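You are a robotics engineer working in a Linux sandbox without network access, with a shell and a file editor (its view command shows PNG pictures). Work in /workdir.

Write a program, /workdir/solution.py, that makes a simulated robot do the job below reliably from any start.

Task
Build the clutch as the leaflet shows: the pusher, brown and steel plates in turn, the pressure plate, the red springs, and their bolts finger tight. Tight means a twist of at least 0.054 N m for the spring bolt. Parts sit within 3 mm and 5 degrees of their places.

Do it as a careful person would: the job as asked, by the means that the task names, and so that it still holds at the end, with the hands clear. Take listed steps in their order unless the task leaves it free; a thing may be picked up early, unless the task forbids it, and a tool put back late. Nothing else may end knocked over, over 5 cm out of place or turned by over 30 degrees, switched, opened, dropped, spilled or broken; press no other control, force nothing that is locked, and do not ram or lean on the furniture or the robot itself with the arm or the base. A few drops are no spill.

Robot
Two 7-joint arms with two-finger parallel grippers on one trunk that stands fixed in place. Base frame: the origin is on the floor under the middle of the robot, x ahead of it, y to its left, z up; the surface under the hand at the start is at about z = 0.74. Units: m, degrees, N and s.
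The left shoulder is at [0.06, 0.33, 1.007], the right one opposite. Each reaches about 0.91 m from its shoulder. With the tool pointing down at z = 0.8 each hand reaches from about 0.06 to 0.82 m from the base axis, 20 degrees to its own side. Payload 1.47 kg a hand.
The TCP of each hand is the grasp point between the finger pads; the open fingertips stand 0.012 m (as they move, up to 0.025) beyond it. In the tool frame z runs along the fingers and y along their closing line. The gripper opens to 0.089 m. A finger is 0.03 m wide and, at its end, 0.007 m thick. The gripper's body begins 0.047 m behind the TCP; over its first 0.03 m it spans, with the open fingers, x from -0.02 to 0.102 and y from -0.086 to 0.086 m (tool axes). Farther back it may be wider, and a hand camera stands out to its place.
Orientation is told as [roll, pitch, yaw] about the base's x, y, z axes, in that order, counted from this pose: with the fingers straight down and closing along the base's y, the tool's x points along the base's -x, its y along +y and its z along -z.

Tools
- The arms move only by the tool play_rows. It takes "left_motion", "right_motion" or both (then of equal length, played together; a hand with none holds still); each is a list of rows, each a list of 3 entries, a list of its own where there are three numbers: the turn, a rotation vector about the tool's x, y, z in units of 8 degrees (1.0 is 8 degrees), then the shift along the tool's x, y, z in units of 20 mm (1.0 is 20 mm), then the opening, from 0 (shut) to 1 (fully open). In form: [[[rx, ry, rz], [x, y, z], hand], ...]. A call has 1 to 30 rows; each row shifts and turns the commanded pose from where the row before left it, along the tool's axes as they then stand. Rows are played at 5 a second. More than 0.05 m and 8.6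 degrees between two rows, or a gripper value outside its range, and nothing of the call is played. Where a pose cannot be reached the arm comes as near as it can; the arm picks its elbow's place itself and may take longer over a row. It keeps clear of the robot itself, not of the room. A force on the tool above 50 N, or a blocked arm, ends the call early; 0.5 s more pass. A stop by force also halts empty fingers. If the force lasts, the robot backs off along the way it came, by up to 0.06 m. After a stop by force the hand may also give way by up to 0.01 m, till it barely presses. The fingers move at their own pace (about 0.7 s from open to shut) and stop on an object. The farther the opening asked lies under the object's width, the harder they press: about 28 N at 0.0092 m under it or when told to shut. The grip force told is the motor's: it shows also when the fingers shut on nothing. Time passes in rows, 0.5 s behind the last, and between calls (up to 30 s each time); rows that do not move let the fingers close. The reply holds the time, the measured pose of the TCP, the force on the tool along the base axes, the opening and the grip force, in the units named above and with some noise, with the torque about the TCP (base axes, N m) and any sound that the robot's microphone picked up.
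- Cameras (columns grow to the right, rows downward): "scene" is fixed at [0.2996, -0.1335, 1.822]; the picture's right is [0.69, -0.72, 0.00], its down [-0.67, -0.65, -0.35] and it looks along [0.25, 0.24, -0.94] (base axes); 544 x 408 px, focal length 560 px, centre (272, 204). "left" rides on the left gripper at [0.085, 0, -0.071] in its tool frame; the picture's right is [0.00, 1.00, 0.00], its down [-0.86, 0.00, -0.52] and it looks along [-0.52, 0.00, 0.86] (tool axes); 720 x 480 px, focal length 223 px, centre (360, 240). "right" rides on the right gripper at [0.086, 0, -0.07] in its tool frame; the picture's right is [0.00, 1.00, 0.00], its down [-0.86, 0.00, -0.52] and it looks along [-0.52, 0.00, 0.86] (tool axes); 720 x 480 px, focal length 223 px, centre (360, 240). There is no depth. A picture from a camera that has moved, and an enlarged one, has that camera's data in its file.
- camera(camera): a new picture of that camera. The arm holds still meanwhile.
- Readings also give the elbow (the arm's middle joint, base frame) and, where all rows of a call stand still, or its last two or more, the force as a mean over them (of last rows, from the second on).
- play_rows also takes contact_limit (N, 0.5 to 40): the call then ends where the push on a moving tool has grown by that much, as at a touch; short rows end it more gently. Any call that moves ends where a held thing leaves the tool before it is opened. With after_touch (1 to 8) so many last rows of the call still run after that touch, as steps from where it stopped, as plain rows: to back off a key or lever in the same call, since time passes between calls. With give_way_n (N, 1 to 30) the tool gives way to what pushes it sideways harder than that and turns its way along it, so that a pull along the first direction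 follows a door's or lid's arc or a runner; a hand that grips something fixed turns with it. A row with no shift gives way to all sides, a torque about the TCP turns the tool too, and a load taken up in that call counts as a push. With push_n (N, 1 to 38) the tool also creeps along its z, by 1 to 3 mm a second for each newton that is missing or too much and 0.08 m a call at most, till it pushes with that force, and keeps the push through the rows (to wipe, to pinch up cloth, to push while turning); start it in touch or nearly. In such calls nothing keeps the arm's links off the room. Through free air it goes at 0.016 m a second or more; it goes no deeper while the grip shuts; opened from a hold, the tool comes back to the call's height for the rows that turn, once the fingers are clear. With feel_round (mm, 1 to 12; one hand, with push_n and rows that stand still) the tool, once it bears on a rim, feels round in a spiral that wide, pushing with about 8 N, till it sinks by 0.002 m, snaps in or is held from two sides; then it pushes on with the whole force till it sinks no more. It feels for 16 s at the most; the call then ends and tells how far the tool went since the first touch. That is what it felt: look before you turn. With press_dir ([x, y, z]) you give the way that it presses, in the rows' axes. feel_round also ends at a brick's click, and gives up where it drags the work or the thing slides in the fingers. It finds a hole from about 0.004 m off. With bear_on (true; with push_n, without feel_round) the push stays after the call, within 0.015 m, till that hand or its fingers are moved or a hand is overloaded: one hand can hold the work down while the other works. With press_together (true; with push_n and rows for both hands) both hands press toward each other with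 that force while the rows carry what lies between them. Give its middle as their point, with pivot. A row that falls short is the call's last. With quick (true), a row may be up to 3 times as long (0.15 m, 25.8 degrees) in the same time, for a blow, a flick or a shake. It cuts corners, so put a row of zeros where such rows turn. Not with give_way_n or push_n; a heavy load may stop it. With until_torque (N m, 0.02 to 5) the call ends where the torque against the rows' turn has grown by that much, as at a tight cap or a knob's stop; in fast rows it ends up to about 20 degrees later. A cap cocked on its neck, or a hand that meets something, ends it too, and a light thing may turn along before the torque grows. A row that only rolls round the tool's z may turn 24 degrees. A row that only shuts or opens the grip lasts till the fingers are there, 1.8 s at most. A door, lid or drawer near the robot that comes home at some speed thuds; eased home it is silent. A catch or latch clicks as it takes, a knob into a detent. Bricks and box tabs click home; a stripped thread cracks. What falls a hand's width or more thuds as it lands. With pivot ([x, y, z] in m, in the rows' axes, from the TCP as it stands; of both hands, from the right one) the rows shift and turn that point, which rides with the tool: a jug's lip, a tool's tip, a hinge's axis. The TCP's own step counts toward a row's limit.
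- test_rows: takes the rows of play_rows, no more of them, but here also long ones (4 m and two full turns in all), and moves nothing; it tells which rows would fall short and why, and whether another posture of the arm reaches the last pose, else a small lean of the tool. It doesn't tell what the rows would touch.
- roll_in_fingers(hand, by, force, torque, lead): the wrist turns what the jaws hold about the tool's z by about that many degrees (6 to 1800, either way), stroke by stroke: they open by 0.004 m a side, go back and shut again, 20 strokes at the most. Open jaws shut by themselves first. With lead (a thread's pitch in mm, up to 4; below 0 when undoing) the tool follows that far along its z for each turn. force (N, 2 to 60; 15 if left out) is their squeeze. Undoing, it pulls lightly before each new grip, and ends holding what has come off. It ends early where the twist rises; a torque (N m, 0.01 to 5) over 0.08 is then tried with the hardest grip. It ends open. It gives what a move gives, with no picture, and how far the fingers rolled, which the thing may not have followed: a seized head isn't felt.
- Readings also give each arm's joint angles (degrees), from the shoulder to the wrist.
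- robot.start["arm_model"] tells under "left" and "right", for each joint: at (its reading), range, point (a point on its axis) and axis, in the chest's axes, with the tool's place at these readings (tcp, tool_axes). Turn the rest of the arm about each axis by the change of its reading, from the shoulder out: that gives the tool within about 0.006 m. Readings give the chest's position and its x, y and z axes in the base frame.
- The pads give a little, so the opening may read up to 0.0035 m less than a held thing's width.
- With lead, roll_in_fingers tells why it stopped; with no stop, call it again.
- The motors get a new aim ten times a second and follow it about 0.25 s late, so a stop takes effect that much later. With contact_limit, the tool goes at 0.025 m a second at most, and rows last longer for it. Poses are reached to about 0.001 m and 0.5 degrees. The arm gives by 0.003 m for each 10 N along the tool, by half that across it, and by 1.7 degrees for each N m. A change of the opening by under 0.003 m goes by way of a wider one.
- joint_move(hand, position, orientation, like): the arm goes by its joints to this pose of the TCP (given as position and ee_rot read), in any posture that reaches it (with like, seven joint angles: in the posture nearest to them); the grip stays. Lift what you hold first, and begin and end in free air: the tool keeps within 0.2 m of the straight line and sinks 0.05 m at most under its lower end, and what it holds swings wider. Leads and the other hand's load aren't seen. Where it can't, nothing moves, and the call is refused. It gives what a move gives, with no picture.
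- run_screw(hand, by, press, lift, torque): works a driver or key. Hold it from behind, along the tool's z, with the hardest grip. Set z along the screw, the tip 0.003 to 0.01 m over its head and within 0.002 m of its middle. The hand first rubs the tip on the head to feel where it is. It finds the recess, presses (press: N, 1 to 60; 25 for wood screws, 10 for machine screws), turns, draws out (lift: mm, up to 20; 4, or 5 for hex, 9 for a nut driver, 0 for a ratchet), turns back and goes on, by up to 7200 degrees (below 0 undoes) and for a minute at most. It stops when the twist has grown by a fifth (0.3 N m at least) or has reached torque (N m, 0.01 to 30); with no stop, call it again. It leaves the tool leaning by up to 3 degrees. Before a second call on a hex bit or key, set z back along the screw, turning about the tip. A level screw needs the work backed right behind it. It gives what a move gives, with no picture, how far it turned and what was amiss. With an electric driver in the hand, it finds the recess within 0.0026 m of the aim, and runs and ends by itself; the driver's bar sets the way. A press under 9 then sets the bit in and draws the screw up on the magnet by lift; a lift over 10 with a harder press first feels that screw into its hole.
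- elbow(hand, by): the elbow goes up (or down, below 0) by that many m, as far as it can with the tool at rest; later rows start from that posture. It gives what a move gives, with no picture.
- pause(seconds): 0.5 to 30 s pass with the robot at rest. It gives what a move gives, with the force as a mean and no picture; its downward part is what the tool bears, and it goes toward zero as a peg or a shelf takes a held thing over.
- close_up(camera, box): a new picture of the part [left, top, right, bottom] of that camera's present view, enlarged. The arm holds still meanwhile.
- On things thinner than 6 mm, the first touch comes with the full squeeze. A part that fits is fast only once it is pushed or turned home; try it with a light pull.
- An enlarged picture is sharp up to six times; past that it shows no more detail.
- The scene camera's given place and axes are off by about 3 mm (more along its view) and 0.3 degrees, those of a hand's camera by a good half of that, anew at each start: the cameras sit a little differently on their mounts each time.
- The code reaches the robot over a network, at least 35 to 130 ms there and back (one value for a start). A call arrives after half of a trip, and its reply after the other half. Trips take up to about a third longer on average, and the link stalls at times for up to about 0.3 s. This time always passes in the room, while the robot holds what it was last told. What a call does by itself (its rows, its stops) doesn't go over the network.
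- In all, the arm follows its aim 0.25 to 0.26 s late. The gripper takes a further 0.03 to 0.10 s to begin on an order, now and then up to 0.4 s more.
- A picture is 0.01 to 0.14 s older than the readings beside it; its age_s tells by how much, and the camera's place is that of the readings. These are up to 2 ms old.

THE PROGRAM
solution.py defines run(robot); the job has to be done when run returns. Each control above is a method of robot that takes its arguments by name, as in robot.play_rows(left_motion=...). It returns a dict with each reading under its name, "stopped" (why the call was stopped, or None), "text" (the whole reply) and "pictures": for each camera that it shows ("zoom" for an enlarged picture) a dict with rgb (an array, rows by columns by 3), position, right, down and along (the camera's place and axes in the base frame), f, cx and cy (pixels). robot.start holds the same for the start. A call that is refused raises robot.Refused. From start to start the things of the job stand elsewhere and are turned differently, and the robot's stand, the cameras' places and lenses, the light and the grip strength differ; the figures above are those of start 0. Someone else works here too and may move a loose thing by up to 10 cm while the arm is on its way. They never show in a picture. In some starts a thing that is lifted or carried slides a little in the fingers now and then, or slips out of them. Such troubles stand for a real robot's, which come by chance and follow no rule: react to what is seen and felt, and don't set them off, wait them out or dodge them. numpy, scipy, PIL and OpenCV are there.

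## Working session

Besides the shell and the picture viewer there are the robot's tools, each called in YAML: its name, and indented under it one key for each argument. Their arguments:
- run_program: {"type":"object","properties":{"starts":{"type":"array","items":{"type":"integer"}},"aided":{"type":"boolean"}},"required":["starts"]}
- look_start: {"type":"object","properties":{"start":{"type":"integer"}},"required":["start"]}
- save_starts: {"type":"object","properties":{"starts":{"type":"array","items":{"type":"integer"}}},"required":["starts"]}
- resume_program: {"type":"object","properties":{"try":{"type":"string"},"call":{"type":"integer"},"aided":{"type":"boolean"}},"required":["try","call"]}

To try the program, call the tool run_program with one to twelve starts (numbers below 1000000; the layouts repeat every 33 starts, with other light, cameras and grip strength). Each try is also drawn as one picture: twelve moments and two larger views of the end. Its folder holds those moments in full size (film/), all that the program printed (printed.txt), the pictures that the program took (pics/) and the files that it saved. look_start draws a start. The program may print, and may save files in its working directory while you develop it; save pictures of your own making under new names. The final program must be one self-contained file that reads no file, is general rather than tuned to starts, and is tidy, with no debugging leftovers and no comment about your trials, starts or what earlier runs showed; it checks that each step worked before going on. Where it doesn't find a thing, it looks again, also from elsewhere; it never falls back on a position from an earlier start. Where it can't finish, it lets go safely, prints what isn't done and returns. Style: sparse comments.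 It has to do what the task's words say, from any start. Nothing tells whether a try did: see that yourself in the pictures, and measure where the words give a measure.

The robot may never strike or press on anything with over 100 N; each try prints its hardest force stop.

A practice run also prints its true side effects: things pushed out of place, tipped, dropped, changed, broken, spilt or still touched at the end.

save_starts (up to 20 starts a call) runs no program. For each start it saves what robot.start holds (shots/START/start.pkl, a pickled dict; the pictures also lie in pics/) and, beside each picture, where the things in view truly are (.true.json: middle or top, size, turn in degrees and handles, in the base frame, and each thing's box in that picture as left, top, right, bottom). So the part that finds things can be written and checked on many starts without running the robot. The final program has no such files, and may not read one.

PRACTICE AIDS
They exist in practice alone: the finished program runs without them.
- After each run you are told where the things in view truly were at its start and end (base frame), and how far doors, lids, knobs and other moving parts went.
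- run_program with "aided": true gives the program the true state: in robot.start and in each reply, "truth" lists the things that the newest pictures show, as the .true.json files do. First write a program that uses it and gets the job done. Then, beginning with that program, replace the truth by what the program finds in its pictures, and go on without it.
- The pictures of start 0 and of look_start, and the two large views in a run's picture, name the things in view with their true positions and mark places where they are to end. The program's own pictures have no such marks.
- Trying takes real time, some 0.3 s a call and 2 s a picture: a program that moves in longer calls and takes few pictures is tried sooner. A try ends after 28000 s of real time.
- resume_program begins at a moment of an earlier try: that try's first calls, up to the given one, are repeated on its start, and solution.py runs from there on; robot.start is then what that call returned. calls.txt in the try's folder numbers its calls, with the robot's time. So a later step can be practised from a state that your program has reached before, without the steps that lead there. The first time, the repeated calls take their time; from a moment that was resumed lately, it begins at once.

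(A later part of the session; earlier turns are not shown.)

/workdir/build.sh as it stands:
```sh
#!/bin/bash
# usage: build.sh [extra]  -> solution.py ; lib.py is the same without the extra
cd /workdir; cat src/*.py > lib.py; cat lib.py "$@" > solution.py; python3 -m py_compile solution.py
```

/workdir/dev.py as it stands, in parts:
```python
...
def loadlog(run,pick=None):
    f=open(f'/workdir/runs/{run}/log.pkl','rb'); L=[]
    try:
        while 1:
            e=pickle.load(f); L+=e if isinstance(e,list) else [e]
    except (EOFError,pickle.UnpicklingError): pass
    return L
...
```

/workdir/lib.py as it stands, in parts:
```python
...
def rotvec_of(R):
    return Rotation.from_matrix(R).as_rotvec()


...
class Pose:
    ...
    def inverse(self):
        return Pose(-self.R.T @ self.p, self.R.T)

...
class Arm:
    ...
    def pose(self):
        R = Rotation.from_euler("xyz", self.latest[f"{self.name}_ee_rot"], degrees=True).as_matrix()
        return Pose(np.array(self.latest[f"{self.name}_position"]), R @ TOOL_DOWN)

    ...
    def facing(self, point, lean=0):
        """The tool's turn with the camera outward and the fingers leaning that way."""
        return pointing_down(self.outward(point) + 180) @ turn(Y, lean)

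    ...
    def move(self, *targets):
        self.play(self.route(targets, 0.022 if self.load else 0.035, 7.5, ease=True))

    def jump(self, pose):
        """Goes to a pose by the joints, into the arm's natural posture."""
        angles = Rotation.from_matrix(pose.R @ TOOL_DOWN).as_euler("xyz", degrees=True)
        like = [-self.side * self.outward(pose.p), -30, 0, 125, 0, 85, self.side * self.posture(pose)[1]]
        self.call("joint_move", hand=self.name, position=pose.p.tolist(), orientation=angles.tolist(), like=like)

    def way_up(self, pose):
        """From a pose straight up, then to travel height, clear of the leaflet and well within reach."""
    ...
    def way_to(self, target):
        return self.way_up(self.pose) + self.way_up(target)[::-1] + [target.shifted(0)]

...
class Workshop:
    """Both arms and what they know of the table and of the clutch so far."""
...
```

```bash
cd /workdir; python3 - <<'EOF'
from dev import *
L=loadlog('034_start697'); p,R=L[20]['camera']
open('x12.py','w').write(f'''

def run(robot):
    robot.start.setdefault("pictures",{{}})
    for n in ("left","right"): robot.start["pictures"][n]=robot.camera(camera=n)["pictures"][n]
    W=Workshop(robot); a=W.arms[0]; a.camera=Pose(np.array({p.tolist()}),np.array({R.tolist()}))
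    for d in (0,0,0.0003,-.0003):
        centre=np.array([.527+d,.06,.813]); R=a.facing(centre); T=Pose(centre+.2*Z-R@a.camera.p,R)
        a.move(*a.way_to(T)); e=a.pose.inverse()@T
        print(d,(e.p*1e3).round(1),np.degrees(rotvec_of(e.R)).round(2),a.latest['left_joint angles'],a.latest['left_ee_rot'])
        a.move(*a.way_up(a.pose)); a.jump(a.rest)
''')
EOF
./build.sh x12.py
```

```text
(no output)
```

resume_program:
  try: "034_start697"
  call: 65

```text
start 697: the program ran to its end; ended at 147 s after 14 calls; force stops 0; side effects: none; picture: runs/035_start697/film.png
truly, at the start (base frame, m): clutch basket middle [0.528, 0.06, 0.788], turned -90.0 degrees; friction plate middle [0.509, 0.444, 0.761], turned -94.0 degrees; friction plate middle [0.499, 0.305, 0.761], turned -85.0 degrees; friction plate middle [0.649, 0.434, 0.761], turned -108.0 degrees; friction plate middle [0.638, 0.294, 0.761], turned -89.0 degrees; steel plate middle [0.442, -0.131, 0.761], turned -81.0 degrees; steel plate middle [0.448, -0.271, 0.761], turned -92.0 degrees; steel plate middle [0.582, -0.125, 0.761], turned -76.0 degrees; pressure plate middle [0.588, -0.265, 0.771], turned -78.0 degrees; clutch pusher middle [0.642, 0.06, 0.765], turned 90.0 degrees; clutch spring middle [0.711, 0.183, 0.753], turned 171.0 degrees; clutch spring middle [0.616, 0.128, 0.748], turned -95.0 degrees; clutch spring middle [0.41, 0.048, 0.753], turned 2.0 degrees; clutch spring middle [0.7, -0.072, 0.753], turned 84.0 degrees; spring bolt middle [0.626, 0.009, 0.752], turned -74.0 degrees; spring bolt middle [0.745, 0.055, 0.752], turned -115.0 degrees
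truly, at the end (base frame, m): clutch basket middle [0.528, 0.06, 0.788], turned -90.0 degrees; friction plate middle [0.509, 0.444, 0.761], turned -94.0 degrees; friction plate middle [0.499, 0.305, 0.761], turned -85.0 degrees; friction plate middle [0.649, 0.434, 0.761], turned -108.0 degrees; friction plate middle [0.638, 0.294, 0.761], turned -89.0 degrees; steel plate middle [0.442, -0.131, 0.761], turned -81.0 degrees; steel plate middle [0.448, -0.271, 0.761], turned -92.0 degrees; steel plate middle [0.582, -0.125, 0.761], turned -76.0 degrees; pressure plate middle [0.588, -0.265, 0.771], turned -78.0 degrees; clutch pusher middle [0.642, 0.06, 0.765], turned 90.0 degrees; clutch spring middle [0.711, 0.183, 0.753], turned 171.0 degrees; clutch spring middle [0.616, 0.128, 0.748], turned -95.0 degrees; clutch spring middle [0.41, 0.048, 0.753], turned 2.0 degrees; clutch spring middle [0.7, -0.072, 0.753], turned 84.0 degrees; spring bolt middle [0.626, 0.009, 0.752], turned -74.0 degrees; spring bolt middle [0.745, 0.055, 0.752], turned -115.0 degrees
0 [ 5.  -1.9  1. ] [-0.1   0.3  -0.14] [3.8, -2.1, 26.2, 122.8, 1.0, 59.4, -0.7] [-0.1, -0.3, 149.8]
0 [ 3.7 -0.9  1.1] [ 0.1  -0.3   0.36] [4.2, -2.4, 25.6, 123.2, 1.3, 58.7, -0.6] [0.1, 0.3, 150.3]
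0.0003 [-0.2 -2.   0.7] [-0.1   0.3   0.14] [4.6, -1.0, 25.5, 121.7, 0.4, 59.5, 0.0] [-0.1, -0.3, 150.1]
-0.0003 [-1.2  0.2  1.5] [0.   0.2  0.27] [4.7, -1.1, 25.1, 121.7, 0.6, 59.4, -0.2] [0.0, -0.2, 150.2]
```

```bash
cd /workdir; ls; wc -l src/*.py; cat build.sh; cat ed1.py
```

```text
__pycache__
a1.py
a10.py
a11.py
a12.py
a2.py
a3.py
a4.py
a5.py
a6.py
a7.py
a8.py
a9.py
build.sh
cal015.pkl
dev.py
dv.py
e.py
ed1.py
exp.py
exp1.py
exp10.py
exp11.py
exp2.py
exp3.py
exp4.py
exp5.py
exp6.py
exp7.py
exp8.py
exp9.py
f1.py
f2.py
f3.py
f4.py
fit0.py
g1.py
g2.py
lib.py
lib0.py
m1.py
m2.py
m3.py
m4.py
m5.py
m6.py
mounts.pkl
p1.py
p2.py
p3.py
pics
runs
s1.py
s2.py
s3.py
s4.py
shots
small.pkl
solution.py
src
src_v1
src_v2
src_v3
start0
state5_470.pkl
t.py
t1.py
t10.py
t2.py
t3.py
t4.py
t5.py
t6.py
t7.py
t8.py
t9.py
tr.sh
truth.py
v
x1.pkl
x10.py
x11.py
x12.py
x9.py
xh.py
xt.py
  120 src/a_base.py
  149 src/b_shapes.py
  329 src/c_vision.py
  213 src/d_arms.py
  144 src/e_survey.py
  144 src/f_grasps.py
  354 src/g_job.py
  234 src/h_job.py
 1687 total
#!/bin/bash
# usage: build.sh [extra]  -> solution.py ; lib.py is the same without the extra
cd /workdir; cat src/*.py > lib.py; cat lib.py "$@" > solution.py; python3 -m py_compile solution.py
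import re
def sub(path,a,b,n=1):
    s=open(path).read(); assert s.count(a)>=1,(path,a); assert n==0 or s.count(a)==n,(path,a,s.count(a)); open(path,'w').write(s.replace(a,b))
def between(path,a,b,new):
    s=open(path).read(); i=s.index(a); j=s.index(b,i+1); open(path,'w').write(s[:i]+new+s[j:])
```

```bash
cd /workdir; cat src/a_base.py src/d_arms.py
```

```text
"""Builds the clutch: pusher, brown and steel plates in turn, pressure plate, springs, bolts."""
from dataclasses import dataclass, replace
from functools import partial
from itertools import combinations, product

import cv2
import numpy as np
from scipy.spatial.transform import Rotation

MM = 1e-3
X, Y, Z = np.eye(3)
TABLE = 0.74
TOOL_DOWN = np.diag([-1.0, 1.0, -1.0])
FULLY_OPEN = 0.089
TIP, OPEN_TIP = 25.2 * MM, 12.3 * MM


class Trouble(Exception):
    """A step did not work out."""


# ---------------------------------------------------------------- geometry

def unit(v):
    return v / (np.linalg.norm(v, axis=-1, keepdims=True) + 1e-12)


def wrap(angle, period=360.0):
    return (angle + period / 2) % period - period / 2


def bearing(v):
    return np.degrees(np.arctan2(v[1], v[0]))


def heading(angle):
    a = np.radians(angle)
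    return np.stack([np.cos(a), np.sin(a), 0 * a], -1)


def between(a, b):
    return np.degrees(np.arccos(np.clip(unit(a) @ unit(b), -1, 1)))


def spin(rotvec):
    return cv2.Rodrigues(np.asarray(rotvec, float))[0]


def turn(axis, angle):
    return spin(unit(axis) * np.radians(angle))


def rotvec_of(R):
    return Rotation.from_matrix(R).as_rotvec()


def swing(a, b):
    """The shortest rotation that takes direction a to direction b."""
    axis = np.cross(a, b)
    if np.linalg.norm(axis) < 1e-9:
        axis = np.cross(a, X if abs(a[0]) < 0.9 else Y)
    return turn(axis, between(a, b))


def axes_from(y, z):
    z = unit(z)
    y = unit(y - z * (y @ z))
    return np.stack([np.cross(y, z), y, z], 1)


@dataclass(eq=False)
class Pose:
    p: np.ndarray
    R: np.ndarray

    def __matmul__(self, other):
        return Pose(self.p + self.R @ other.p, self.R @ other.R)

    def inverse(self):
        return Pose(-self.R.T @ self.p, self.R.T)

    def at(self, points):
        return self.p + np.asarray(points) @ self.R.T

    def local(self, points):
        return (np.asarray(points) - self.p) @ self.R

    def shifted(self, by):
        return Pose(self.p + by, self.R)

    def backed(self, by):
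        return self.shifted(-by * self.axis)

    def flipped(self, about):
        return Pose(self.at(2 * about), self.R @ turn(X, 180))

    def rolled(self, angle):
        return Pose(self.p, self.R @ turn(Z, angle))

    @property
    def axis(self):
        return self.R[:, 2]

    @property
    def yaw(self):
        return bearing(self.R[:, 0])

    @property
    def tilt(self):
        return between(self.axis, Z)


def flat(x, y, z, yaw=0.0):
    return Pose(np.array([x, y, z], float), turn(Z, yaw))


def pointing_down(yaw):
    return turn(Z, yaw) @ TOOL_DOWN




# ---------------------------------------------------------------- arms

TRAVEL_HEIGHT = TABLE + 0.18
FINGER_GAP = 3.5 * MM


@dataclass(eq=False)
class Load:
    """What a hand holds: its pose in the tool's frame, its width there, and by which end."""
    shape: Shape
    pose: Pose
    width: float
    end: int

    @property
    def body(self):
        return self.pose.at(np.r_[self.shape.edges[:, 0], [0 * Z]])


class Arm:
    """One arm with its gripper and camera; `latest` holds the readings that both arms share."""

    def __init__(self, robot, name, latest):
        self.robot, self.name, self.latest = robot, name, latest
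        self.side = 1 if name == "left" else -1
        self.shoulder = np.array(latest["chest position"]) + [0.06, 0.33 * self.side, 0]
        self.rest = Pose(self.shoulder + [0.3, 0.07 * self.side, 0.07], pointing_down(170 * self.side))
        self.opening = FULLY_OPEN
        self.lens = robot.start["pictures"][name]
        self.camera = self.pose.inverse() @ eye_of(self.lens)
        self.other = self.load = self.table_hue = None

    @property
    def pose(self):
        R = Rotation.from_euler("xyz", self.latest[f"{self.name}_ee_rot"], degrees=True).as_matrix()
        return Pose(np.array(self.latest[f"{self.name}_position"]), R @ TOOL_DOWN)

    @property
    def width(self):
        return self.latest[f"{self.name}_grip_width"]

    def call(self, tool, **arguments):
        try:
            reply = getattr(self.robot, tool)(**arguments)
        except self.robot.Refused as refusal:
            raise Trouble(f"{tool} was refused: {refusal}") from refusal
        self.latest.update(reply)
        return reply

    def outward(self, point):
        return bearing(point - self.shoulder)

    def facing(self, point, lean=0):
        """The tool's turn with the camera outward and the fingers leaning that way."""
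        return pointing_down(self.outward(point) + 180) @ turn(Y, lean)

    def stretch(self, pose):
        """The distance from shoulder to wrist that a pose asks for."""
        d = pose.local(self.shoulder) + 0.247 * Z
        return np.hypot(np.hypot(d[0], d[1]) - 0.076, d[2])

    def posture(self, pose):
        """The tool's swing out of the vertical, and its yaw counted from the camera facing outward."""
        S = swing(-Z, pose.axis)
        return rotvec_of(S), wrap(bearing((S.T @ pose.R @ TOOL_DOWN)[:, 0]) - self.outward(pose.p) - 180)

    def effort(self, pose):
        """How awkward a pose is for the arm; infinite if it is out of range."""
        stretch, (lean, yaw) = self.stretch(pose), self.posture(pose)
        backward = max(0, -pose.axis @ heading(self.outward(pose.p)))
        if not 0.24 < stretch < 0.63 or abs(yaw) > 165 or backward > 0.6:
            return np.inf
        return (yaw / 100) ** 2 + 0.8 * lean @ lean + 4 * backward ** 2 + (max(0, stretch - 0.55) / 0.08) ** 2

    def route(self, targets, step, turn_step, ease=False):
        """Poses from here through the targets, never rolling the wrist through its stop."""
        poses, yaw = [self.pose], self.side * self.latest[f"{self.name}_joint angles"][6]
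        for end in targets:
            start = poses[-1]
            (s0, y0), (s1, y1) = self.posture(start), self.posture(end)
            y0 = yaw + wrap(y0 - yaw)
            yaw = y0 + wrap(y1 - y0) if abs(wrap(y1 - y0)) < 20 else y1
            y0, y1 = y0 + self.outward(start.p) + 180, yaw + self.outward(end.p) + 180
            turned = np.hypot(np.degrees(np.linalg.norm(s1 - s0)), y1 - y0)
            count = int(max(np.linalg.norm(end.p - start.p) / step, turned / turn_step)) + 1
            shares = np.arange(1, count + 1) / count
            if ease and end is targets[-1]:
                shares = np.r_[shares[:-1], 1 - np.array([0.4, 0.1, 0, 0]) / count]
            poses += [Pose(start.p + (end.p - start.p) * t, spin(s0 + (s1 - s0) * t) @ pointing_down(y0 + (y1 - y0) * t))
                      for t in shares]
        return [a.inverse() @ b for a, b in zip(poses, poses[1:])]

    def rows(self, steps):
        return {f"{self.name}_motion": [[(np.degrees(rotvec_of(s.R)) / 8).tolist(), (s.p / 0.02).tolist(),
                                         float(self.opening / FULLY_OPEN)] for s in steps]}

    def play(self, steps, **options):
        """Plays steps in the tool's frame; False if a contact limit ended them."""
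        for first in range(0, len(steps), 30):
            stopped = self.call("play_rows", **self.rows(steps[first:first + 30]), **options)["stopped"]
            if self.load and self.width < (0.58 * self.load.width if self.load.end else 2.5 * MM):
                lost, self.load = self.load, None
                raise Trouble(f"the {lost.shape.name} left the {self.name} hand")
            if stopped and not options:
                raise Trouble(stopped)
            if stopped:
                return False
        return True

    def is_at(self, pose):
        error = self.pose.inverse() @ pose
        return np.linalg.norm(error.p) < 5 * MM and np.linalg.norm(rotvec_of(error.R)) < np.radians(3)

    def move(self, *targets):
        self.play(self.route(targets, 0.022 if self.load else 0.035, 7.5, ease=True))

    def jump(self, pose):
        """Goes to a pose by the joints, into the arm's natural posture."""
        angles = Rotation.from_matrix(pose.R @ TOOL_DOWN).as_euler("xyz", degrees=True)
        like = [-self.side * self.outward(pose.p), -30, 0, 125, 0, 85, self.side * self.posture(pose)[1]]
        self.call("joint_move", hand=self.name, position=pose.p.tolist(), orientation=angles.tolist(), like=like)

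    def way_up(self, pose):
        """From a pose straight up, then to travel height, clear of the leaflet and well within reach."""
        height = TRAVEL_HEIGHT + (max(0, -(self.load.body @ pose.R[2]).min() - 0.045) if self.load else 0)
        if pose.p[2] >= height:
            return [pose]
        top = pose.shifted(Z * (height - pose.p[2]))
        back = max(0, self.stretch(top) - 0.6, top.p[0] - 0.72)
        return [pose.shifted(Z * min(0.04, top.p[2] - pose.p[2])), top.shifted(-back * heading(self.outward(pose.p)))]

    def way_to(self, target):
        return self.way_up(self.pose) + self.way_up(target)[::-1] + [target.shifted(0)]

    def would_reach(self, target):
        reply = self.robot.test_rows(**self.rows(self.route(self.way_to(target), 0.15, 30)[:30]))
        return not any("fall short" in key for key in reply)

    def travel(self, target):
        self.move(*self.way_to(target))
        if not self.is_at(target):
            self.move(*self.way_up(self.pose))
            self.jump(self.rest)
            self.move(*self.way_to(target))
        if not self.is_at(target):
            raise Trouble(f"the {self.name} hand cannot get where it should")

    def park(self):
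        if not self.is_at(self.rest):
            if self.pose.p[2] < TRAVEL_HEIGHT + 0.08 or self.pose.tilt < 170:
                self.move(*self.way_up(self.pose), self.rest)
            self.jump(self.rest)

    def settle(self, target, within=0.4 * MM, tries=8):
        """Creeps up on a nearby pose against the joints' friction."""
        if not self.is_at(target):
            self.move(target)
        if not self.is_at(target):
            raise Trouble(f"the {self.name} hand cannot get where it should")
        for attempt in range(tries):
            error = self.pose.inverse() @ target
            twist = rotvec_of(error.R)
            twisted = np.degrees(np.linalg.norm(twist)) > 0.6
            if np.linalg.norm(error.p * [1, 1, 0.6]) < within * (1 + attempt / tries) and not twisted:
                return
            gain = 0.45 if np.linalg.norm(error.p) < 1.5 * MM else 0.85
            self.play([Pose(gain * error.p, spin(0.7 * twist * twisted))])

    def slide(self, end, way, stride=5 * MM, limit=4):
        """Goes along a line in short strokes, steering back onto it after each; returns how far it fell short."""
        for _ in range(int(np.linalg.norm(end.p - self.pose.p) / stride) + 4):
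            here = self.pose
            left = (end.p - here.p) @ way
            step = way * min(left, stride) + 0.6 * (end.p - here.p - left * way)
            if left < 0.6 * MM or not self.play([Pose(here.R.T @ step, np.eye(3))], contact_limit=limit):
                break
        return (end.p - self.pose.p) @ way

    def withdraw(self, way, distance):
        if self.slide(self.pose.shifted(way * distance), way, 12 * MM, 15) > 3 * MM:
            raise Trouble(f"the {self.name} hand is caught")

    def grip(self, opening):
        self.opening = opening
        self.play([flat(0, 0, 0)] * 2)

    def take(self, shape, pose, width, end):
        """Shuts the fingers on a part that is at this pose."""
        self.grip(0)
        if abs(self.width - width + 0.8 * MM) > 2 * MM if end else self.width < 4 * MM:
            self.grip(width + 2 * FINGER_GAP)
            self.withdraw(-self.pose.axis, 0.015)
            raise Trouble(f"the fingers did not shut on the {shape.name}")
        self.load = load_of(shape, self.pose.inverse() @ pose, width if end else self.width, end)

    def release(self, gap):
        width, self.load = self.load.width, None
        self.grip(width + gap)

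    def picture(self, box):
        picture = self.call("close_up", camera=self.name, box=[float(v) for v in box])["pictures"]["zoom"]
        return View(picture, self.camera, [(arm.pose, arm.width) for arm in (self, self.other)], self.table_hue)

    def look(self, point, radius):
        """An enlarged picture of what lies within radius of a point."""
        q = (self.pose @ self.camera).local(point)
        size = np.array(self.lens["rgb"].shape[1::-1])
        middle = self.lens["f"] * q[:2] / q[2] + [self.lens["cx"], self.lens["cy"]]
        half = np.clip(self.lens["f"] * radius * (q @ q) / q[2] ** 3, size[1] / 12, size[1] / 2) * size / size[1]
        middle = np.clip(middle, half, size - half)
        return self.picture(np.r_[middle - half, middle + half])
```

```bash
cd /workdir; cat src/h_job.py
```

```text
# ---------------------------------------------------------------- the job

class Clutch:
    """The steps of the leaflet. After a mishap, a step is told how many parts of its kind are `left`."""

    def __init__(self, robot):
        self.shop = Workshop(robot)

    def seat(self, height, post=None):
        return self.shop.basket.at(np.array([*(POSTS[post] if post is not None else (0, 0)), height]) * MM)

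    def seating(self, arm, load, place):
        """The effort and the easiest tool pose that has a load upright at a place, clear of the posts and in line with them."""
        shape, held, basket = load.shape, load.pose, self.shop.basket
        yaws = basket.yaw + np.arange(0, 360, 90)
        if shape.period:
            turned = [bearing(pointing_down(yaw + 45 * (shape is COVER)) @ held.R[:, 0]) for yaw in yaws]
            yaws = [yaw + wrap(basket.yaw - yaw, shape.period) for yaw in turned]
        else:
            yaws = yaws + 12 if shape is PUSHER else range(0, 360, 15)
        tools = [flat(*place, yaw) @ held.inverse() for yaw in yaws] if can_place(load) else []
        return min(((arm.effort(tool), tool) for tool in tools), key=lambda option: option[0], default=(np.inf, None))

    def placing(self, place, arm, load):
        """The effort to bring a load to a place, passing it from hand to hand if need be."""
        shape, effort = load.shape, self.seating(arm, load, place)[0]
        if effort < np.inf or shape.period:
            return effort
        _, width, _, depth = shape.grips[0]
        square = load_of(shape, (end_face(shape, flat(0, 0, 0), 1) @ end_grasp(depth)).inverse(), width * MM, 1)
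        if load.end < 0 or shape is SPRING:
            return 3 + self.seating(arm.other, square, place)[0]
        return 6 + self.seating(arm, square, place)[0]

    def plate_tool(self, arm, height):
        effort, tool = self.seating(arm, arm.load, self.seat(height))
        if effort == np.inf:
            raise Trouble(f"the {arm.load.shape.name} has turned in the fingers")
        return tool

    def check_plate(self, arm):
        view = arm.look((arm.pose @ arm.load.pose).p, 0.075)
        self.shop.measure_load(arm, [view])
        return view

    def insert_plate(self, shape, left):
        shop = self.shop
        arm = shop.fetch(shape, partial(self.placing, self.seat(POST_TOP)), left)
        self.check_plate(arm)
        for _ in range(3):
            arm.travel(self.plate_tool(arm, POST_TOP + 45))
            view = self.check_plate(arm)
            shop.confirm_basket([view, arm.look(self.seat(40), 0.11)])
            hover = self.plate_tool(arm, POST_TOP + 10)
            fingertips = hover.at([(x, 0, TIP) for x in (-15 * MM, 15 * MM)])[:, 2].min()
            low = hover.shifted(Z * (self.seat(90 if shape is COVER else WALL_TOP + 1)[2] - fingertips))
            arm.settle(hover, 0.6 * MM)
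            if arm.slide(low, -Z, 6 * MM) < 3 * MM:
                arm.settle(Pose(np.r_[low.p[:2], arm.pose.p[2]], low.R), tries=4)
                arm.release(4 * MM)
                arm.withdraw(Z, 0.035)
                return arm
            arm.withdraw(Z, hover.p[2] - arm.pose.p[2])
        raise Trouble(f"the {shape.name} does not go into the basket")

    def plate_is_seated(self, arm, shape):
        view = self.shop.view_basket(arm)
        seat = Pose(self.seat(self.shop.stack), self.shop.basket.R)
        plate = fit([view], shape, seat, (1.5, 1, 0.5), (1, 1, 3, 1, 1, 2))
        brown = view.share("brown", seat.at(circle(49.5, 3, 90)[:, 0] * MM))
        return (support([view], shape, plate) > (0.29 if shape is STEEL else 0.36)
                and abs(plate.p[2] - seat.p[2]) < 3 * MM and plate.tilt < 2.5 and (brown > 0.3) == (shape is BROWN))

    def bring_watcher(self, arm, place):
        """Has the idle hand look at a place from the side; returns all who look."""
        watcher = arm.other
        for lean, rise, off in ((lean, rise, off) for lean, rise in ((70, 0.05), (55, 0.11)) for off in (0, 25, -25, 50, -50)):
            yaw = watcher.side * 90 + off
            R = pointing_down(yaw) @ turn(Y, lean)
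            tool = Pose(place + 0.21 * heading(yaw) + rise * Z - R @ watcher.camera.p, R)
            if watcher.effort(tool) < np.inf and watcher.would_reach(tool):
                watcher.travel(tool)
                return [arm, watcher]
        return [arm]

    def lower_part(self, arm, R, post, enough, aim):
        """Lowers the load to the height `aim`, feeling for the way if need be; tells whether it got below `enough`."""
        above, low = (Pose(self.seat(height, post) - R @ arm.load.pose.p, R) for height in (POST_TOP + 3, aim))
        slack = (enough - aim) * MM
        arm.settle(above, 0.3 * MM)
        if arm.slide(low, -Z, 4 * MM) > slack and post is not None:
            arm.play([flat(0, 0, 0)] * 3, push_n=8, feel_round=2.5, press_dir=(-R[2]).tolist())
            arm.slide(Pose(np.r_[arm.pose.p[:2], low.p[2]], R), -Z, 4 * MM)
        if arm.pose.p[2] - low.p[2] < slack and np.linalg.norm((arm.pose.p - low.p)[:2]) < 3 * MM:
            return True
        arm.withdraw(Z, above.p[2] - arm.pose.p[2] + 0.005)
        return False

    def insert_part(self, shape, left, post, enough, aim):
        """Fetches a small part, lowers it onto a post or into the shaft and lets it go."""
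        shop, place, lookers = self.shop, self.seat(POST_TOP + 55, post), []
        arm = shop.fetch(shape, partial(self.placing, place), left)
        for _ in range(7):
            load = arm.load
            effort, hover = self.seating(arm, load, place)
            if effort == np.inf:
                arm, lookers = shop.hand_over(arm), []
                continue
            arm.move(*([hover] if lookers else arm.way_to(hover)))
            lookers = lookers or self.bring_watcher(arm, place)
            shop.measure_load(arm, [looker.look(place + 0.008 * Z, 0.03) for looker in lookers])
            shop.confirm_basket([looker.look(self.seat(40), 0.11) for looker in lookers])
            if can_place(load) and self.lower_part(arm, swing((hover @ load.pose).axis, Z) @ hover.R, post, enough, aim):
                arm.release(1.6 * MM if shape is PUSHER else 6 * MM)
                if shape is PUSHER:
                    # Open fingers would wedge between the posts.
                    arm.grip(9 * MM)
                    if arm.width > 12 * MM:
                        arm.load = load
                        arm.grip(0)
                arm.withdraw(Z, 0.035 if shape is PUSHER else 0.02)
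                if not arm.load:
                    return arm
        raise Trouble(f"the {shape.name} does not go into its place")

    def pusher_is_seated(self, arm):
        view = self.shop.view_basket(arm)
        seat = flat(*self.seat(PUSHER_SEAT))
        pusher = fit([view], PUSHER, seat, (1, 0.5), (0.5, 0.5, 2, 0.01, 0.01, 0.01))
        return (support([view], PUSHER, pusher) > max(0.3, support([view], BORE, self.shop.basket) + 0.15)
                and np.linalg.norm(pusher.p - seat.p) < 4 * MM)

    def spring_shows(self, arm, post):
        """Whether the top of a spring shows round a post, with no bolt over it."""
        view = self.shop.view_basket(arm)
        return view.share("red", self.seat(SPRING_SEAT + 26, post) + circle(7.1, 0, 36)[:, 0] * MM) > 0.4

    def bolt_height(self, arm, post, R):
        """How far the bolt in a post stands over its seat, in mm."""
        arm.opening = 11.2 * MM + 2 * FINGER_GAP
        arm.travel(Pose(self.seat(POST_TOP + 40, post) + TIP * Z, R))
        view, found = arm.look(self.seat(POST_TOP + 6, post), 0.025), []
        for height in np.arange(0, 12, 2):
            bolt = fit([view], BOLT, flat(*self.seat(BOLT_SEAT + height, post)), (1.2, 0.7, 0.4), (0.15, 0.15, 2, 0.5, 0.5, 0.01))
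            found.append((support([view], BOLT, bolt), (bolt.p[2] - self.seat(BOLT_SEAT)[2]) / MM))
        agreement, height = max(found)
        if agreement < 0.25:
            raise Trouble("the bolt cannot be made out")
        return height

    def tighten(self, post):
        """Runs a bolt in with the fingers until it is down and has twice refused to turn."""
        arm = self.shop.nearest_arm(self.seat(POST_TOP, post))
        arm.other.park()
        R, stops = arm.facing(self.seat(POST_TOP, post)), 0
        for _ in range(9):
            height = self.bolt_height(arm, post, R)
            if stops >= 2 and height < 2:
                return
            tool = Pose(self.seat(BOLT_SEAT + height + 17, post) + TIP * Z, R)
            arm.settle(tool.shifted(10 * MM * Z), 0.8 * MM)
            arm.slide(tool, -Z)
            arm.settle(Pose(np.r_[tool.p[:2], arm.pose.p[2]], R))
            reply = arm.call("roll_in_fingers", hand=arm.name, by=1800, lead=1.0, torque=0.12, force=15)
            stops = stops + 1 if reply["stopped"] and "twist" in reply["stopped"] else 0
            arm.opening = arm.width
            arm.withdraw(Z, 0.012)
        raise Trouble("the bolt does not get tight")

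    @property
    def near_arm(self):
        return self.shop.nearest_arm(self.seat(0))

    def prepare(self, _):
        for arm in self.shop.arms:
            self.shop.calibrate(arm)
        self.shop.survey()
        self.shop.view_basket(self.near_arm)

    def pusher(self, left):
        if not (left and self.pusher_is_seated(self.near_arm)):
            if not self.pusher_is_seated(self.insert_part(PUSHER, left, None, SHAFT_TOP + 4, SHAFT_TOP + 1)):
                raise Trouble("the pusher does not sit in the shaft")

    def plate(self, shape, left):
        if not (left and self.plate_is_seated(self.near_arm, shape)):
            if not self.plate_is_seated(self.insert_plate(shape, left), shape):
                raise Trouble(f"the {shape.name} does not lie flat in the basket")
        self.shop.stack += {BROWN: 3, STEEL: 1.5, COVER: 0}[shape]
        self.shop.covered = shape is COVER

    def spring(self, post, left):
        if not (left and self.spring_shows(self.near_arm, post)):
            if not self.spring_shows(self.insert_part(SPRING, left, post, POST_TOP - 5, POST_TOP - 11), post):
                raise Trouble("the spring does not stand on its post")
        self.shop.sprung.append(post)

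    def bolt(self, post, left):
        if self.spring_shows(self.near_arm, post):
            if self.spring_shows(self.insert_part(BOLT, left, post, POST_TOP - 4.5, POST_TOP - 7.5), post):
                raise Trouble("the bolt does not stand in its post")
        self.tighten(post)
        self.shop.bolted.append(post)

    def steps(self):
        """The kind of part and the action of each step."""
        return ([("survey", self.prepare), (PUSHER.name, self.pusher)]
                + [(shape.name, partial(self.plate, shape)) for shape in [BROWN, STEEL] * 3 + [BROWN, COVER]]
                + [(SPRING.name, partial(self.spring, post)) for post in range(4)]
                + [(BOLT.name, partial(self.bolt, post)) for post in (0, 2, 1, 3)])

    def attempt(self, name, step, left):
        """Does a step, looking over the table afresh after each mishap."""
        for tried in range(8):
            try:
                if tried or self.shop.table is None:
                    self.shop.survey()
                step(left if tried else 0)
                return True
            except Trouble as trouble:
                print(f"Trouble with the {name}: {trouble}")
                self.shop.clear_hands()
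        return False


def run(robot):
    clutch = Clutch(robot)
    steps = clutch.steps()
    while steps and clutch.attempt(*steps[0], sum(name == steps[0][0] for name, _ in steps)):
        steps.pop(0)
    clutch.shop.clear_hands()
    print("Not done: " + ", ".join(name for name, _ in steps) if steps else "The clutch is built.")
```

```bash
cd /workdir; cat src/f_grasps.py src/e_survey.py
```

```text
# ---------------------------------------------------------------- free space and grasps

class Relief:
    """Heights over the table around a place, grown sideways by several margins."""
    MARGINS = {0: 7.0, 1: 4.0, 2: 2.2, 3: 1.2, 5: 0.5, 8: 0.15, 12: 0.0}
    HALF = 500

    def __init__(self, focus, things):
        self.corner = focus[:2] - self.HALF * MM
        outlines = []
        for pose, blocks, pegs in things:
            outlines += [pose.at(np.array([(x, y, top) for x in (x0, x1) for y in (y0, y1)]) * MM)
                         for x0, x1, y0, y1, top in blocks]
            outlines += [pose.at(circle(r, top, 24, (x, y))[:, 0] * MM) for x, y, r, top in pegs]
        heights = np.zeros((2 * self.HALF,) * 2, np.uint16)
        for outline in sorted(outlines, key=lambda points: points[:, 2].max()):
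            top = max(0, round((outline[:, 2].max() - TABLE) / MM))
            cv2.fillConvexPoly(heights, cv2.convexHull(self.cells(outline)), top)
        self.maps = {margin: cv2.dilate(heights, disc(margin)) for margin in self.MARGINS}

    def cells(self, points):
        return np.round((points[:, :2] - self.corner) / MM).astype(np.int32).clip(0, 2 * self.HALF - 1)

    def ground(self, points):
        """The points, set down on what lies under them."""
        x, y = self.cells(points).T
        return np.c_[points[:, :2], TABLE + self.maps[0][y, x] * MM]

    def risk(self, points):
        """0 where all points are well clear, more the closer they come, infinite if they touch."""
        x, y = self.cells(points).T
        above, risk = (points[:, 2] - TABLE) / MM, np.inf
        for margin, heights in self.maps.items():
            if (above < heights[y, x] + 1 + 0.15 * margin).any():
                break
            risk = self.MARGINS[margin]
        return risk


@dataclass(eq=False)
class Grasp:
    """A tool pose and the width between the pads; end is 0 for a hold that only serves to move a part elsewhere."""
    tool: Pose
    width: float
    cost: float = 0.0
    end: int = 1


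def end_face(shape, pose, end):
    """The frame at one end of a part, its z pointing away from the part."""
    pose = pose if end > 0 else pose.flipped(shape.middle)
    return pose.shifted(shape.length * pose.axis)


def end_grasp(depth, pitch=0.0, offset=15):
    """The tool in an end's frame, the pads' deepest corner `depth` mm down and `offset` mm beside the axis."""
    side, R = np.copysign(1, pitch), TOOL_DOWN @ turn(Y, pitch)
    return Pose(np.array([side * offset, 0, -depth]) * MM - R @ [-15 * MM * side, 0, TIP], R)


def end_grasps(shape, pose, pitches):
    """Ways to hold a part across its axis at one end."""
    for (end, width, start, depth), pitch, offset in product(shape.grips, pitches, (15, 10, 6, 2.5, 0, -2.5, -5)):
        tool = end_grasp(depth, pitch, offset)
        x, _, z = tool.local(np.arange(-depth + 0.25, -start, 0.5)[:, None] * Z * MM).T / MM
        inside = np.minimum(15 - np.abs(x), TIP / MM - z)
        contact = 0.5 * (inside > 1.5).sum()
        cost = 0.4 * max(0, 6 - contact) + 0.3 * max(0, 6 - inside.max()) + abs(pitch) / 90 + abs(x.mean()) / 40
        face = end_face(shape, pose, end)
        for roll in range(0, 360, 15) if contact >= 3 else ():
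            yield Grasp(face.rolled(roll) @ tool, width * MM, cost, end)


def rough_grasps(shape, pose):
    """Ways to take a small part from above where it is widest, best along or across its axis."""
    for off, lean in product(range(0, 360, 15), (0, 12, -12, 20, -20, 30, -30, 45, -45)):
        R = pointing_down(bearing(pose.axis) + off) @ turn(Y, lean)
        body = pose.at(shape.edges[:, 0]) @ R
        a, b = (body[across > across.max() - 0.4 * MM].mean(0) for across in (body[:, 1], -body[:, 1]))
        askew = abs(np.sin(np.radians(2 * off)) * np.sin(np.radians(pose.tilt)))
        for offset, depth in product((0, 5, -5, 8.5, -8.5, 11.5, -11.5), (5, 3, 1.5)) if askew < 0.6 else ():
            tool = Pose(R @ [(a[0] + b[0]) / 2 + offset * MM, (a[1] + b[1]) / 2, max(a[2], b[2]) + depth * MM - TIP], R)
            cost = 3 * askew + np.linalg.norm((a - b)[::2]) / (4 * MM) + (offset / 10) ** 2 + (5 - depth) ** 2 / 6
            yield Grasp(tool, round(a[1] - b[1], 3), cost, 0)


def ring_grasps(shape, pose):
    """Ways to hold a ring across a tab or tooth, the deeper the better."""
    radius, width = (51.05, 18.3) if shape is BROWN else (47.8, 13.4)
    pitches = (0, 20, -20, 40, -40) if pose.tilt > 15 else (0,)
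    for angle, side, depth, pitch in product(np.arange(0, 360, 1.5 * len(pitches)), (90, -90), (9.5, 6, 2.2, -1.2), pitches):
        off, R = abs(wrap(angle, shape.period)), pointing_down(angle + side) @ turn(Y, pitch)
        if off <= 16.5 and (depth > 3 or not pitch):
            tool = Pose((heading(angle) * radius - depth * Z) * MM - R @ (TIP * Z), R)
            yield Grasp(pose @ tool, width * MM, (off / 13) ** 4 + (9.5 - depth) / 3, int(not pitch))


def rim_grasps(pose):
    """Ways to pinch the rim of the pressure plate when its knob is underneath."""
    for out, side, slant, radius in product(heading(np.arange(0, 360, 10)), (1, -1), (0, 15, 31, 36, 45), (36, 38, 40)):
        R = turn(np.cross(Z, out), slant) @ axes_from(side * Z, -out)
        across = side * R[:, 1]
        width = across @ ((47.5 - radius) * out + 10 * Z)
        tool = Pose((radius * out + across * width / 2) * MM - TIP * R[:, 2], R)
        yield Grasp(pose @ tool, round(width) * MM, slant / 10 + radius - 36, 0)


def grasps(shape, pose):
    if shape is COVER:
        pitches = np.arange(-60.0, 61, 15) if pose.tilt > 15 else (0.0,)
        found = rim_grasps(pose) if pose.tilt > 90 else end_grasps(shape, pose, pitches)
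    elif shape.period:
        found = ring_grasps(shape, pose)
    else:
        pitches = np.outer([0.0, 10, 20, 30, 40, 55, 70, 80, 90], [1, -1]).ravel()
        found = [*end_grasps(shape, pose, pitches), *rough_grasps(shape, pose)]
    return [grasp for grasp in found if grasp.tool.tilt > 119]


def load_of(shape, held, width, end):
    """A part as it comes to lie between the pads; a spring's held end counts as its top."""
    if end and not shape.period:
        if shape is SPRING and end < 0:
            held, end = held.flipped(shape.middle), 1
        R = axes_from(Y, held.axis * [1, 0, 1])
        held = Pose(held.at(shape.middle) * [1, 0, 1] - R @ shape.middle, R)
    return Load(shape, held, width, end)


def can_place(load):
    """Whether a part can go to its seat as it is held."""
    shape, held = load.shape, load.pose
    pitch = np.degrees(np.arctan2(held.axis[0], -held.axis[2]))
    if load.end < 1 or shape is BOLT and load.width > 15 * MM:
        return False
    if shape is COVER:
        return held.tilt > 174 and np.linalg.norm(held.p[:2]) < 5 * MM and abs(wrap(held.yaw - 45, 90)) < 7
    if shape.period:
        return held.tilt > 174
    if shape is PUSHER:
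        return abs(pitch) < 4 and abs(held.p[0]) < 1.1 * MM and held.p[2] > TIP + 13.3 * MM
    return -16 < pitch < 42


# ---------------------------------------------------------------- survey of the table
# A stencil gives the distance in mm from a thing's outline, below zero inside it.

def ring_stencil(x, y):
    return np.abs(np.hypot(x, y) - 49.5) - 5


def disc_stencil(radius):
    return lambda x, y: np.hypot(x, y) - radius


def block_stencil(x0, x1, y0, y1, *_):
    return lambda x, y: np.maximum(np.maximum(x0 - x, x - x1), np.maximum(y0 - y, y - y1))


def leaflet_stencil(x, y):
    return np.where(x < 20, block_stencil(0, 99, -210, 210)(x, y), 99)


@dataclass(eq=False)
class Loose:
    """A part on the table: the shapes it may have, about where its middle is, and its pose once known."""
    shapes: list
    place: np.ndarray
    pose: Pose = None


class Survey:
    """Where things are, from their colour and outline in views from high above."""
    STEP = 2 * MM
    XS, YS = np.arange(0.27, 0.97, STEP), np.arange(-0.5, 0.64, STEP)

    def __init__(self, views):
        self.views = views
        self.weights = [np.ones(view.image.shape[:2], np.float32) for view in views]
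        self.leaflets = [fit(views, LEAFLET, pose, (4, 3, 2, 1.3), (5, 0.01, 0.01, 0.01, 0.01, 3))
                         for _, pose in self.by_colour("cold", leaflet_stencil, 220, [0], range(-30, 31, 3), 0.6)]
        for pose in self.leaflets:
            self.blank(pose, [(x, y, z) for x, z in ((-4, 0), (150, 270), (250, 0)) for y in (-225, 225)])
        self.basket = self.find_basket()
        self.trays = self.by_edges(TRAY, range(0, 180, 2), 2)
        self.loose = []
        for shape, colour, stencil in ((COVER, "metal", disc_stencil(54.5)), (BROWN, "brown", ring_stencil),
                                       (STEEL, "metal", ring_stencil)):
            for _, pose in self.by_colour(colour, stencil, 56, [3, 13, 23], least=0.7 if shape is COVER else 0.3):
                self.loose.append(Loose([shape], pose.p))
                self.blank(pose, np.r_[circle(63, -3)[:, 0], circle(63, 3)[:, 0]])
        self.racks = self.by_edges(RACK, range(0, 360, 4), 1)
        heights = np.full((len(self.YS), len(self.XS)), 15.0)
        for poses, block, height in ((self.trays, TRAY_BLOCKS[0], 22), (self.racks, RACK_BLOCKS[0], 27),
                                     ([self.basket], BASE_BLOCKS[0], 23)):
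            for pose in poses:
                heights[block_stencil(*block)(*(pose.local(self.grid(0)) / MM).T[:2]).T < 0] = height
        rims = [pose.at(rim.middle) for rim in RIMS for pose in self.by_edges(rim, [0], 2)]
        self.faint = [Loose([COVER], part.place) for part in self.loose if STEEL in part.shapes]
        self.faint += [Loose([shape], place) for place in rims for shape in (BROWN, STEEL, COVER)]
        for shapes, colour in (([SPRING], "red"), ([BOLT, PUSHER], "metal")):
            for score, pose in self.by_colour(colour, disc_stencil(8), 20, [heights], least=0.12, rim=(9, 16), strict=1.6):
                if abs(pose.p[1] - self.basket.p[1]) < 0.41:
                    (self.loose if score > 0.3 else self.faint).append(Loose(shapes, pose.p))
        self.loose.sort(key=lambda part: np.linalg.norm(part.place - self.basket.p))
        self.views = self.weights = None

    def grid(self, height):
        return np.stack(np.broadcast_arrays(self.XS, self.YS[:, None], TABLE + height * MM), -1)

    def mosaic(self, layers, height, after=np.atleast_3d):
        """The mean of one layer per view as they fall on a level."""
        total = count = 0
        points = self.grid(height)
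        for view, layer, weight in zip(self.views, layers, self.weights):
            pixels = view.project(points)
            share = sample(weight, pixels, cv2.BORDER_CONSTANT)[..., None]
            total, count = total + share * after(sample(layer, pixels)), count + share
        return total / np.maximum(count, 0.5)

    def peaks(self, trials, least, apart):
        """Scores and poses at the peaks of trials (scores, height, yaw), at least `apart` mm from each other."""
        best, heights, yaws = np.zeros((3, len(self.YS), len(self.XS)), np.float32)
        for scores, height, yaw in trials:
            better = scores > best
            for kept, new in ((best, scores), (heights, height), (yaws, yaw)):
                np.copyto(kept, new, where=better)
        found = []
        while best.max() > least:
            i, j = np.unravel_index(best.argmax(), best.shape)
            found.append((best[i, j], flat(self.XS[j], self.YS[i], TABLE + heights[i, j] * MM, yaws[i, j])))
            cv2.circle(best, (int(j), int(i)), int(apart * MM / self.STEP), 0, -1)
        return found

    def by_colour(self, colour, stencil, size, heights, yaws=(0,), least=0.4, rim=(1, 10), strict=1.0):
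        """Scores and poses at which a stencil of that radius holds the colour and its rim does not, best first."""
        masks = [tint(view.image, view.table_hue, colour) for view in self.views]
        ticks = np.arange(-((size + rim[1]) // 2), (size + rim[1]) // 2 + 1) * 2.0
        grid = np.stack(np.broadcast_arrays(ticks, ticks[:, None], 0), -1)

        def trials():
            for height in heights:
                mosaic = self.mosaic(masks, height)
                for yaw in yaws:
                    distance = stencil(*np.moveaxis(grid @ turn(Z, yaw), -1, 0)[:2])
                    inside, outside = distance < 0, (distance > rim[0]) & (distance < rim[1])
                    kernel = np.float32(inside / inside.sum() - strict * outside / outside.sum())
                    yield cv2.filter2D(mosaic, -1, kernel, borderType=cv2.BORDER_CONSTANT), height, yaw
        return self.peaks(trials(), least, size)

    def by_edges(self, shape, yaws, count):
        """Poses of things on the table whose flat tops meet the edges in the views."""
        points, tangents = shape.edges[:, 0], shape.edges[:, 1]
        levels = [(cv2.pyrDown(self.mosaic([view.image for view in self.views], z / MM, edge_field)), points[:, 2] == z)
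                  for z in np.unique(points[:, 2])]

        def trials():
            for yaw in yaws:
                R = turn(Z, yaw).T[:, :2]
                scores = sum(correlate(field, points[on] @ R, tangents[on] @ R, 2 * self.STEP) for field, on in levels)
                yield cv2.pyrUp(scores / len(points))[:len(self.YS), :len(self.XS)], 0, yaw
        return [self.refined(shape, pose) for _, pose in self.peaks(trials(), 0.1, shape.radius / MM)[:count]]

    def refined(self, shape, pose):
        views = [view for view in self.views if view.covers(pose.p, -50)]
        return fit(views, shape, pose, (4, 3, 2, 1.3), (5, 5, 0.01, 0.01, 0.01, 3))

    def find_basket(self):
        found = []
        for _, rough in self.by_colour("cold", block_stencil(*BASE_BLOCKS[0]), 112, [12], range(0, 180, 5), 0.3)[:3]:
            views = [view for view in self.views if view.covers(rough.p, -50)]
            turns = [turn(Z, rough.yaw + off) for off in range(-8, 9, 2)]
            pose = search(views, BASKET, turns, np.r_[rough.p[:2], TABLE] + BASKET.middle, (24, 24, 0), 1.4 * MM)
            pose = self.refined(BASKET, pose)
            found.append((support(views, WALL, pose, 1.2 * MM), BASKET, pose))
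        agreement, _, pose = best_of(found)
        if agreement < 0.3:
            raise Trouble("the basket is not in sight")
        self.blank(pose, np.r_[circle(72, 10), circle(72, 38), circle(64, 73), circle(38, 108)][:, 0])
        return pose

    def blank(self, pose, points):
        """Leaves what lies within the hull of a thing's points (mm) out of later searches."""
        for view, weight in zip(self.views, self.weights):
            corners = view.project(pose.at(np.array(points) * MM)).clip(-1e4, 1e4)
            cv2.fillConvexPoly(weight, cv2.convexHull(corners.astype(np.int32)), 0)
```

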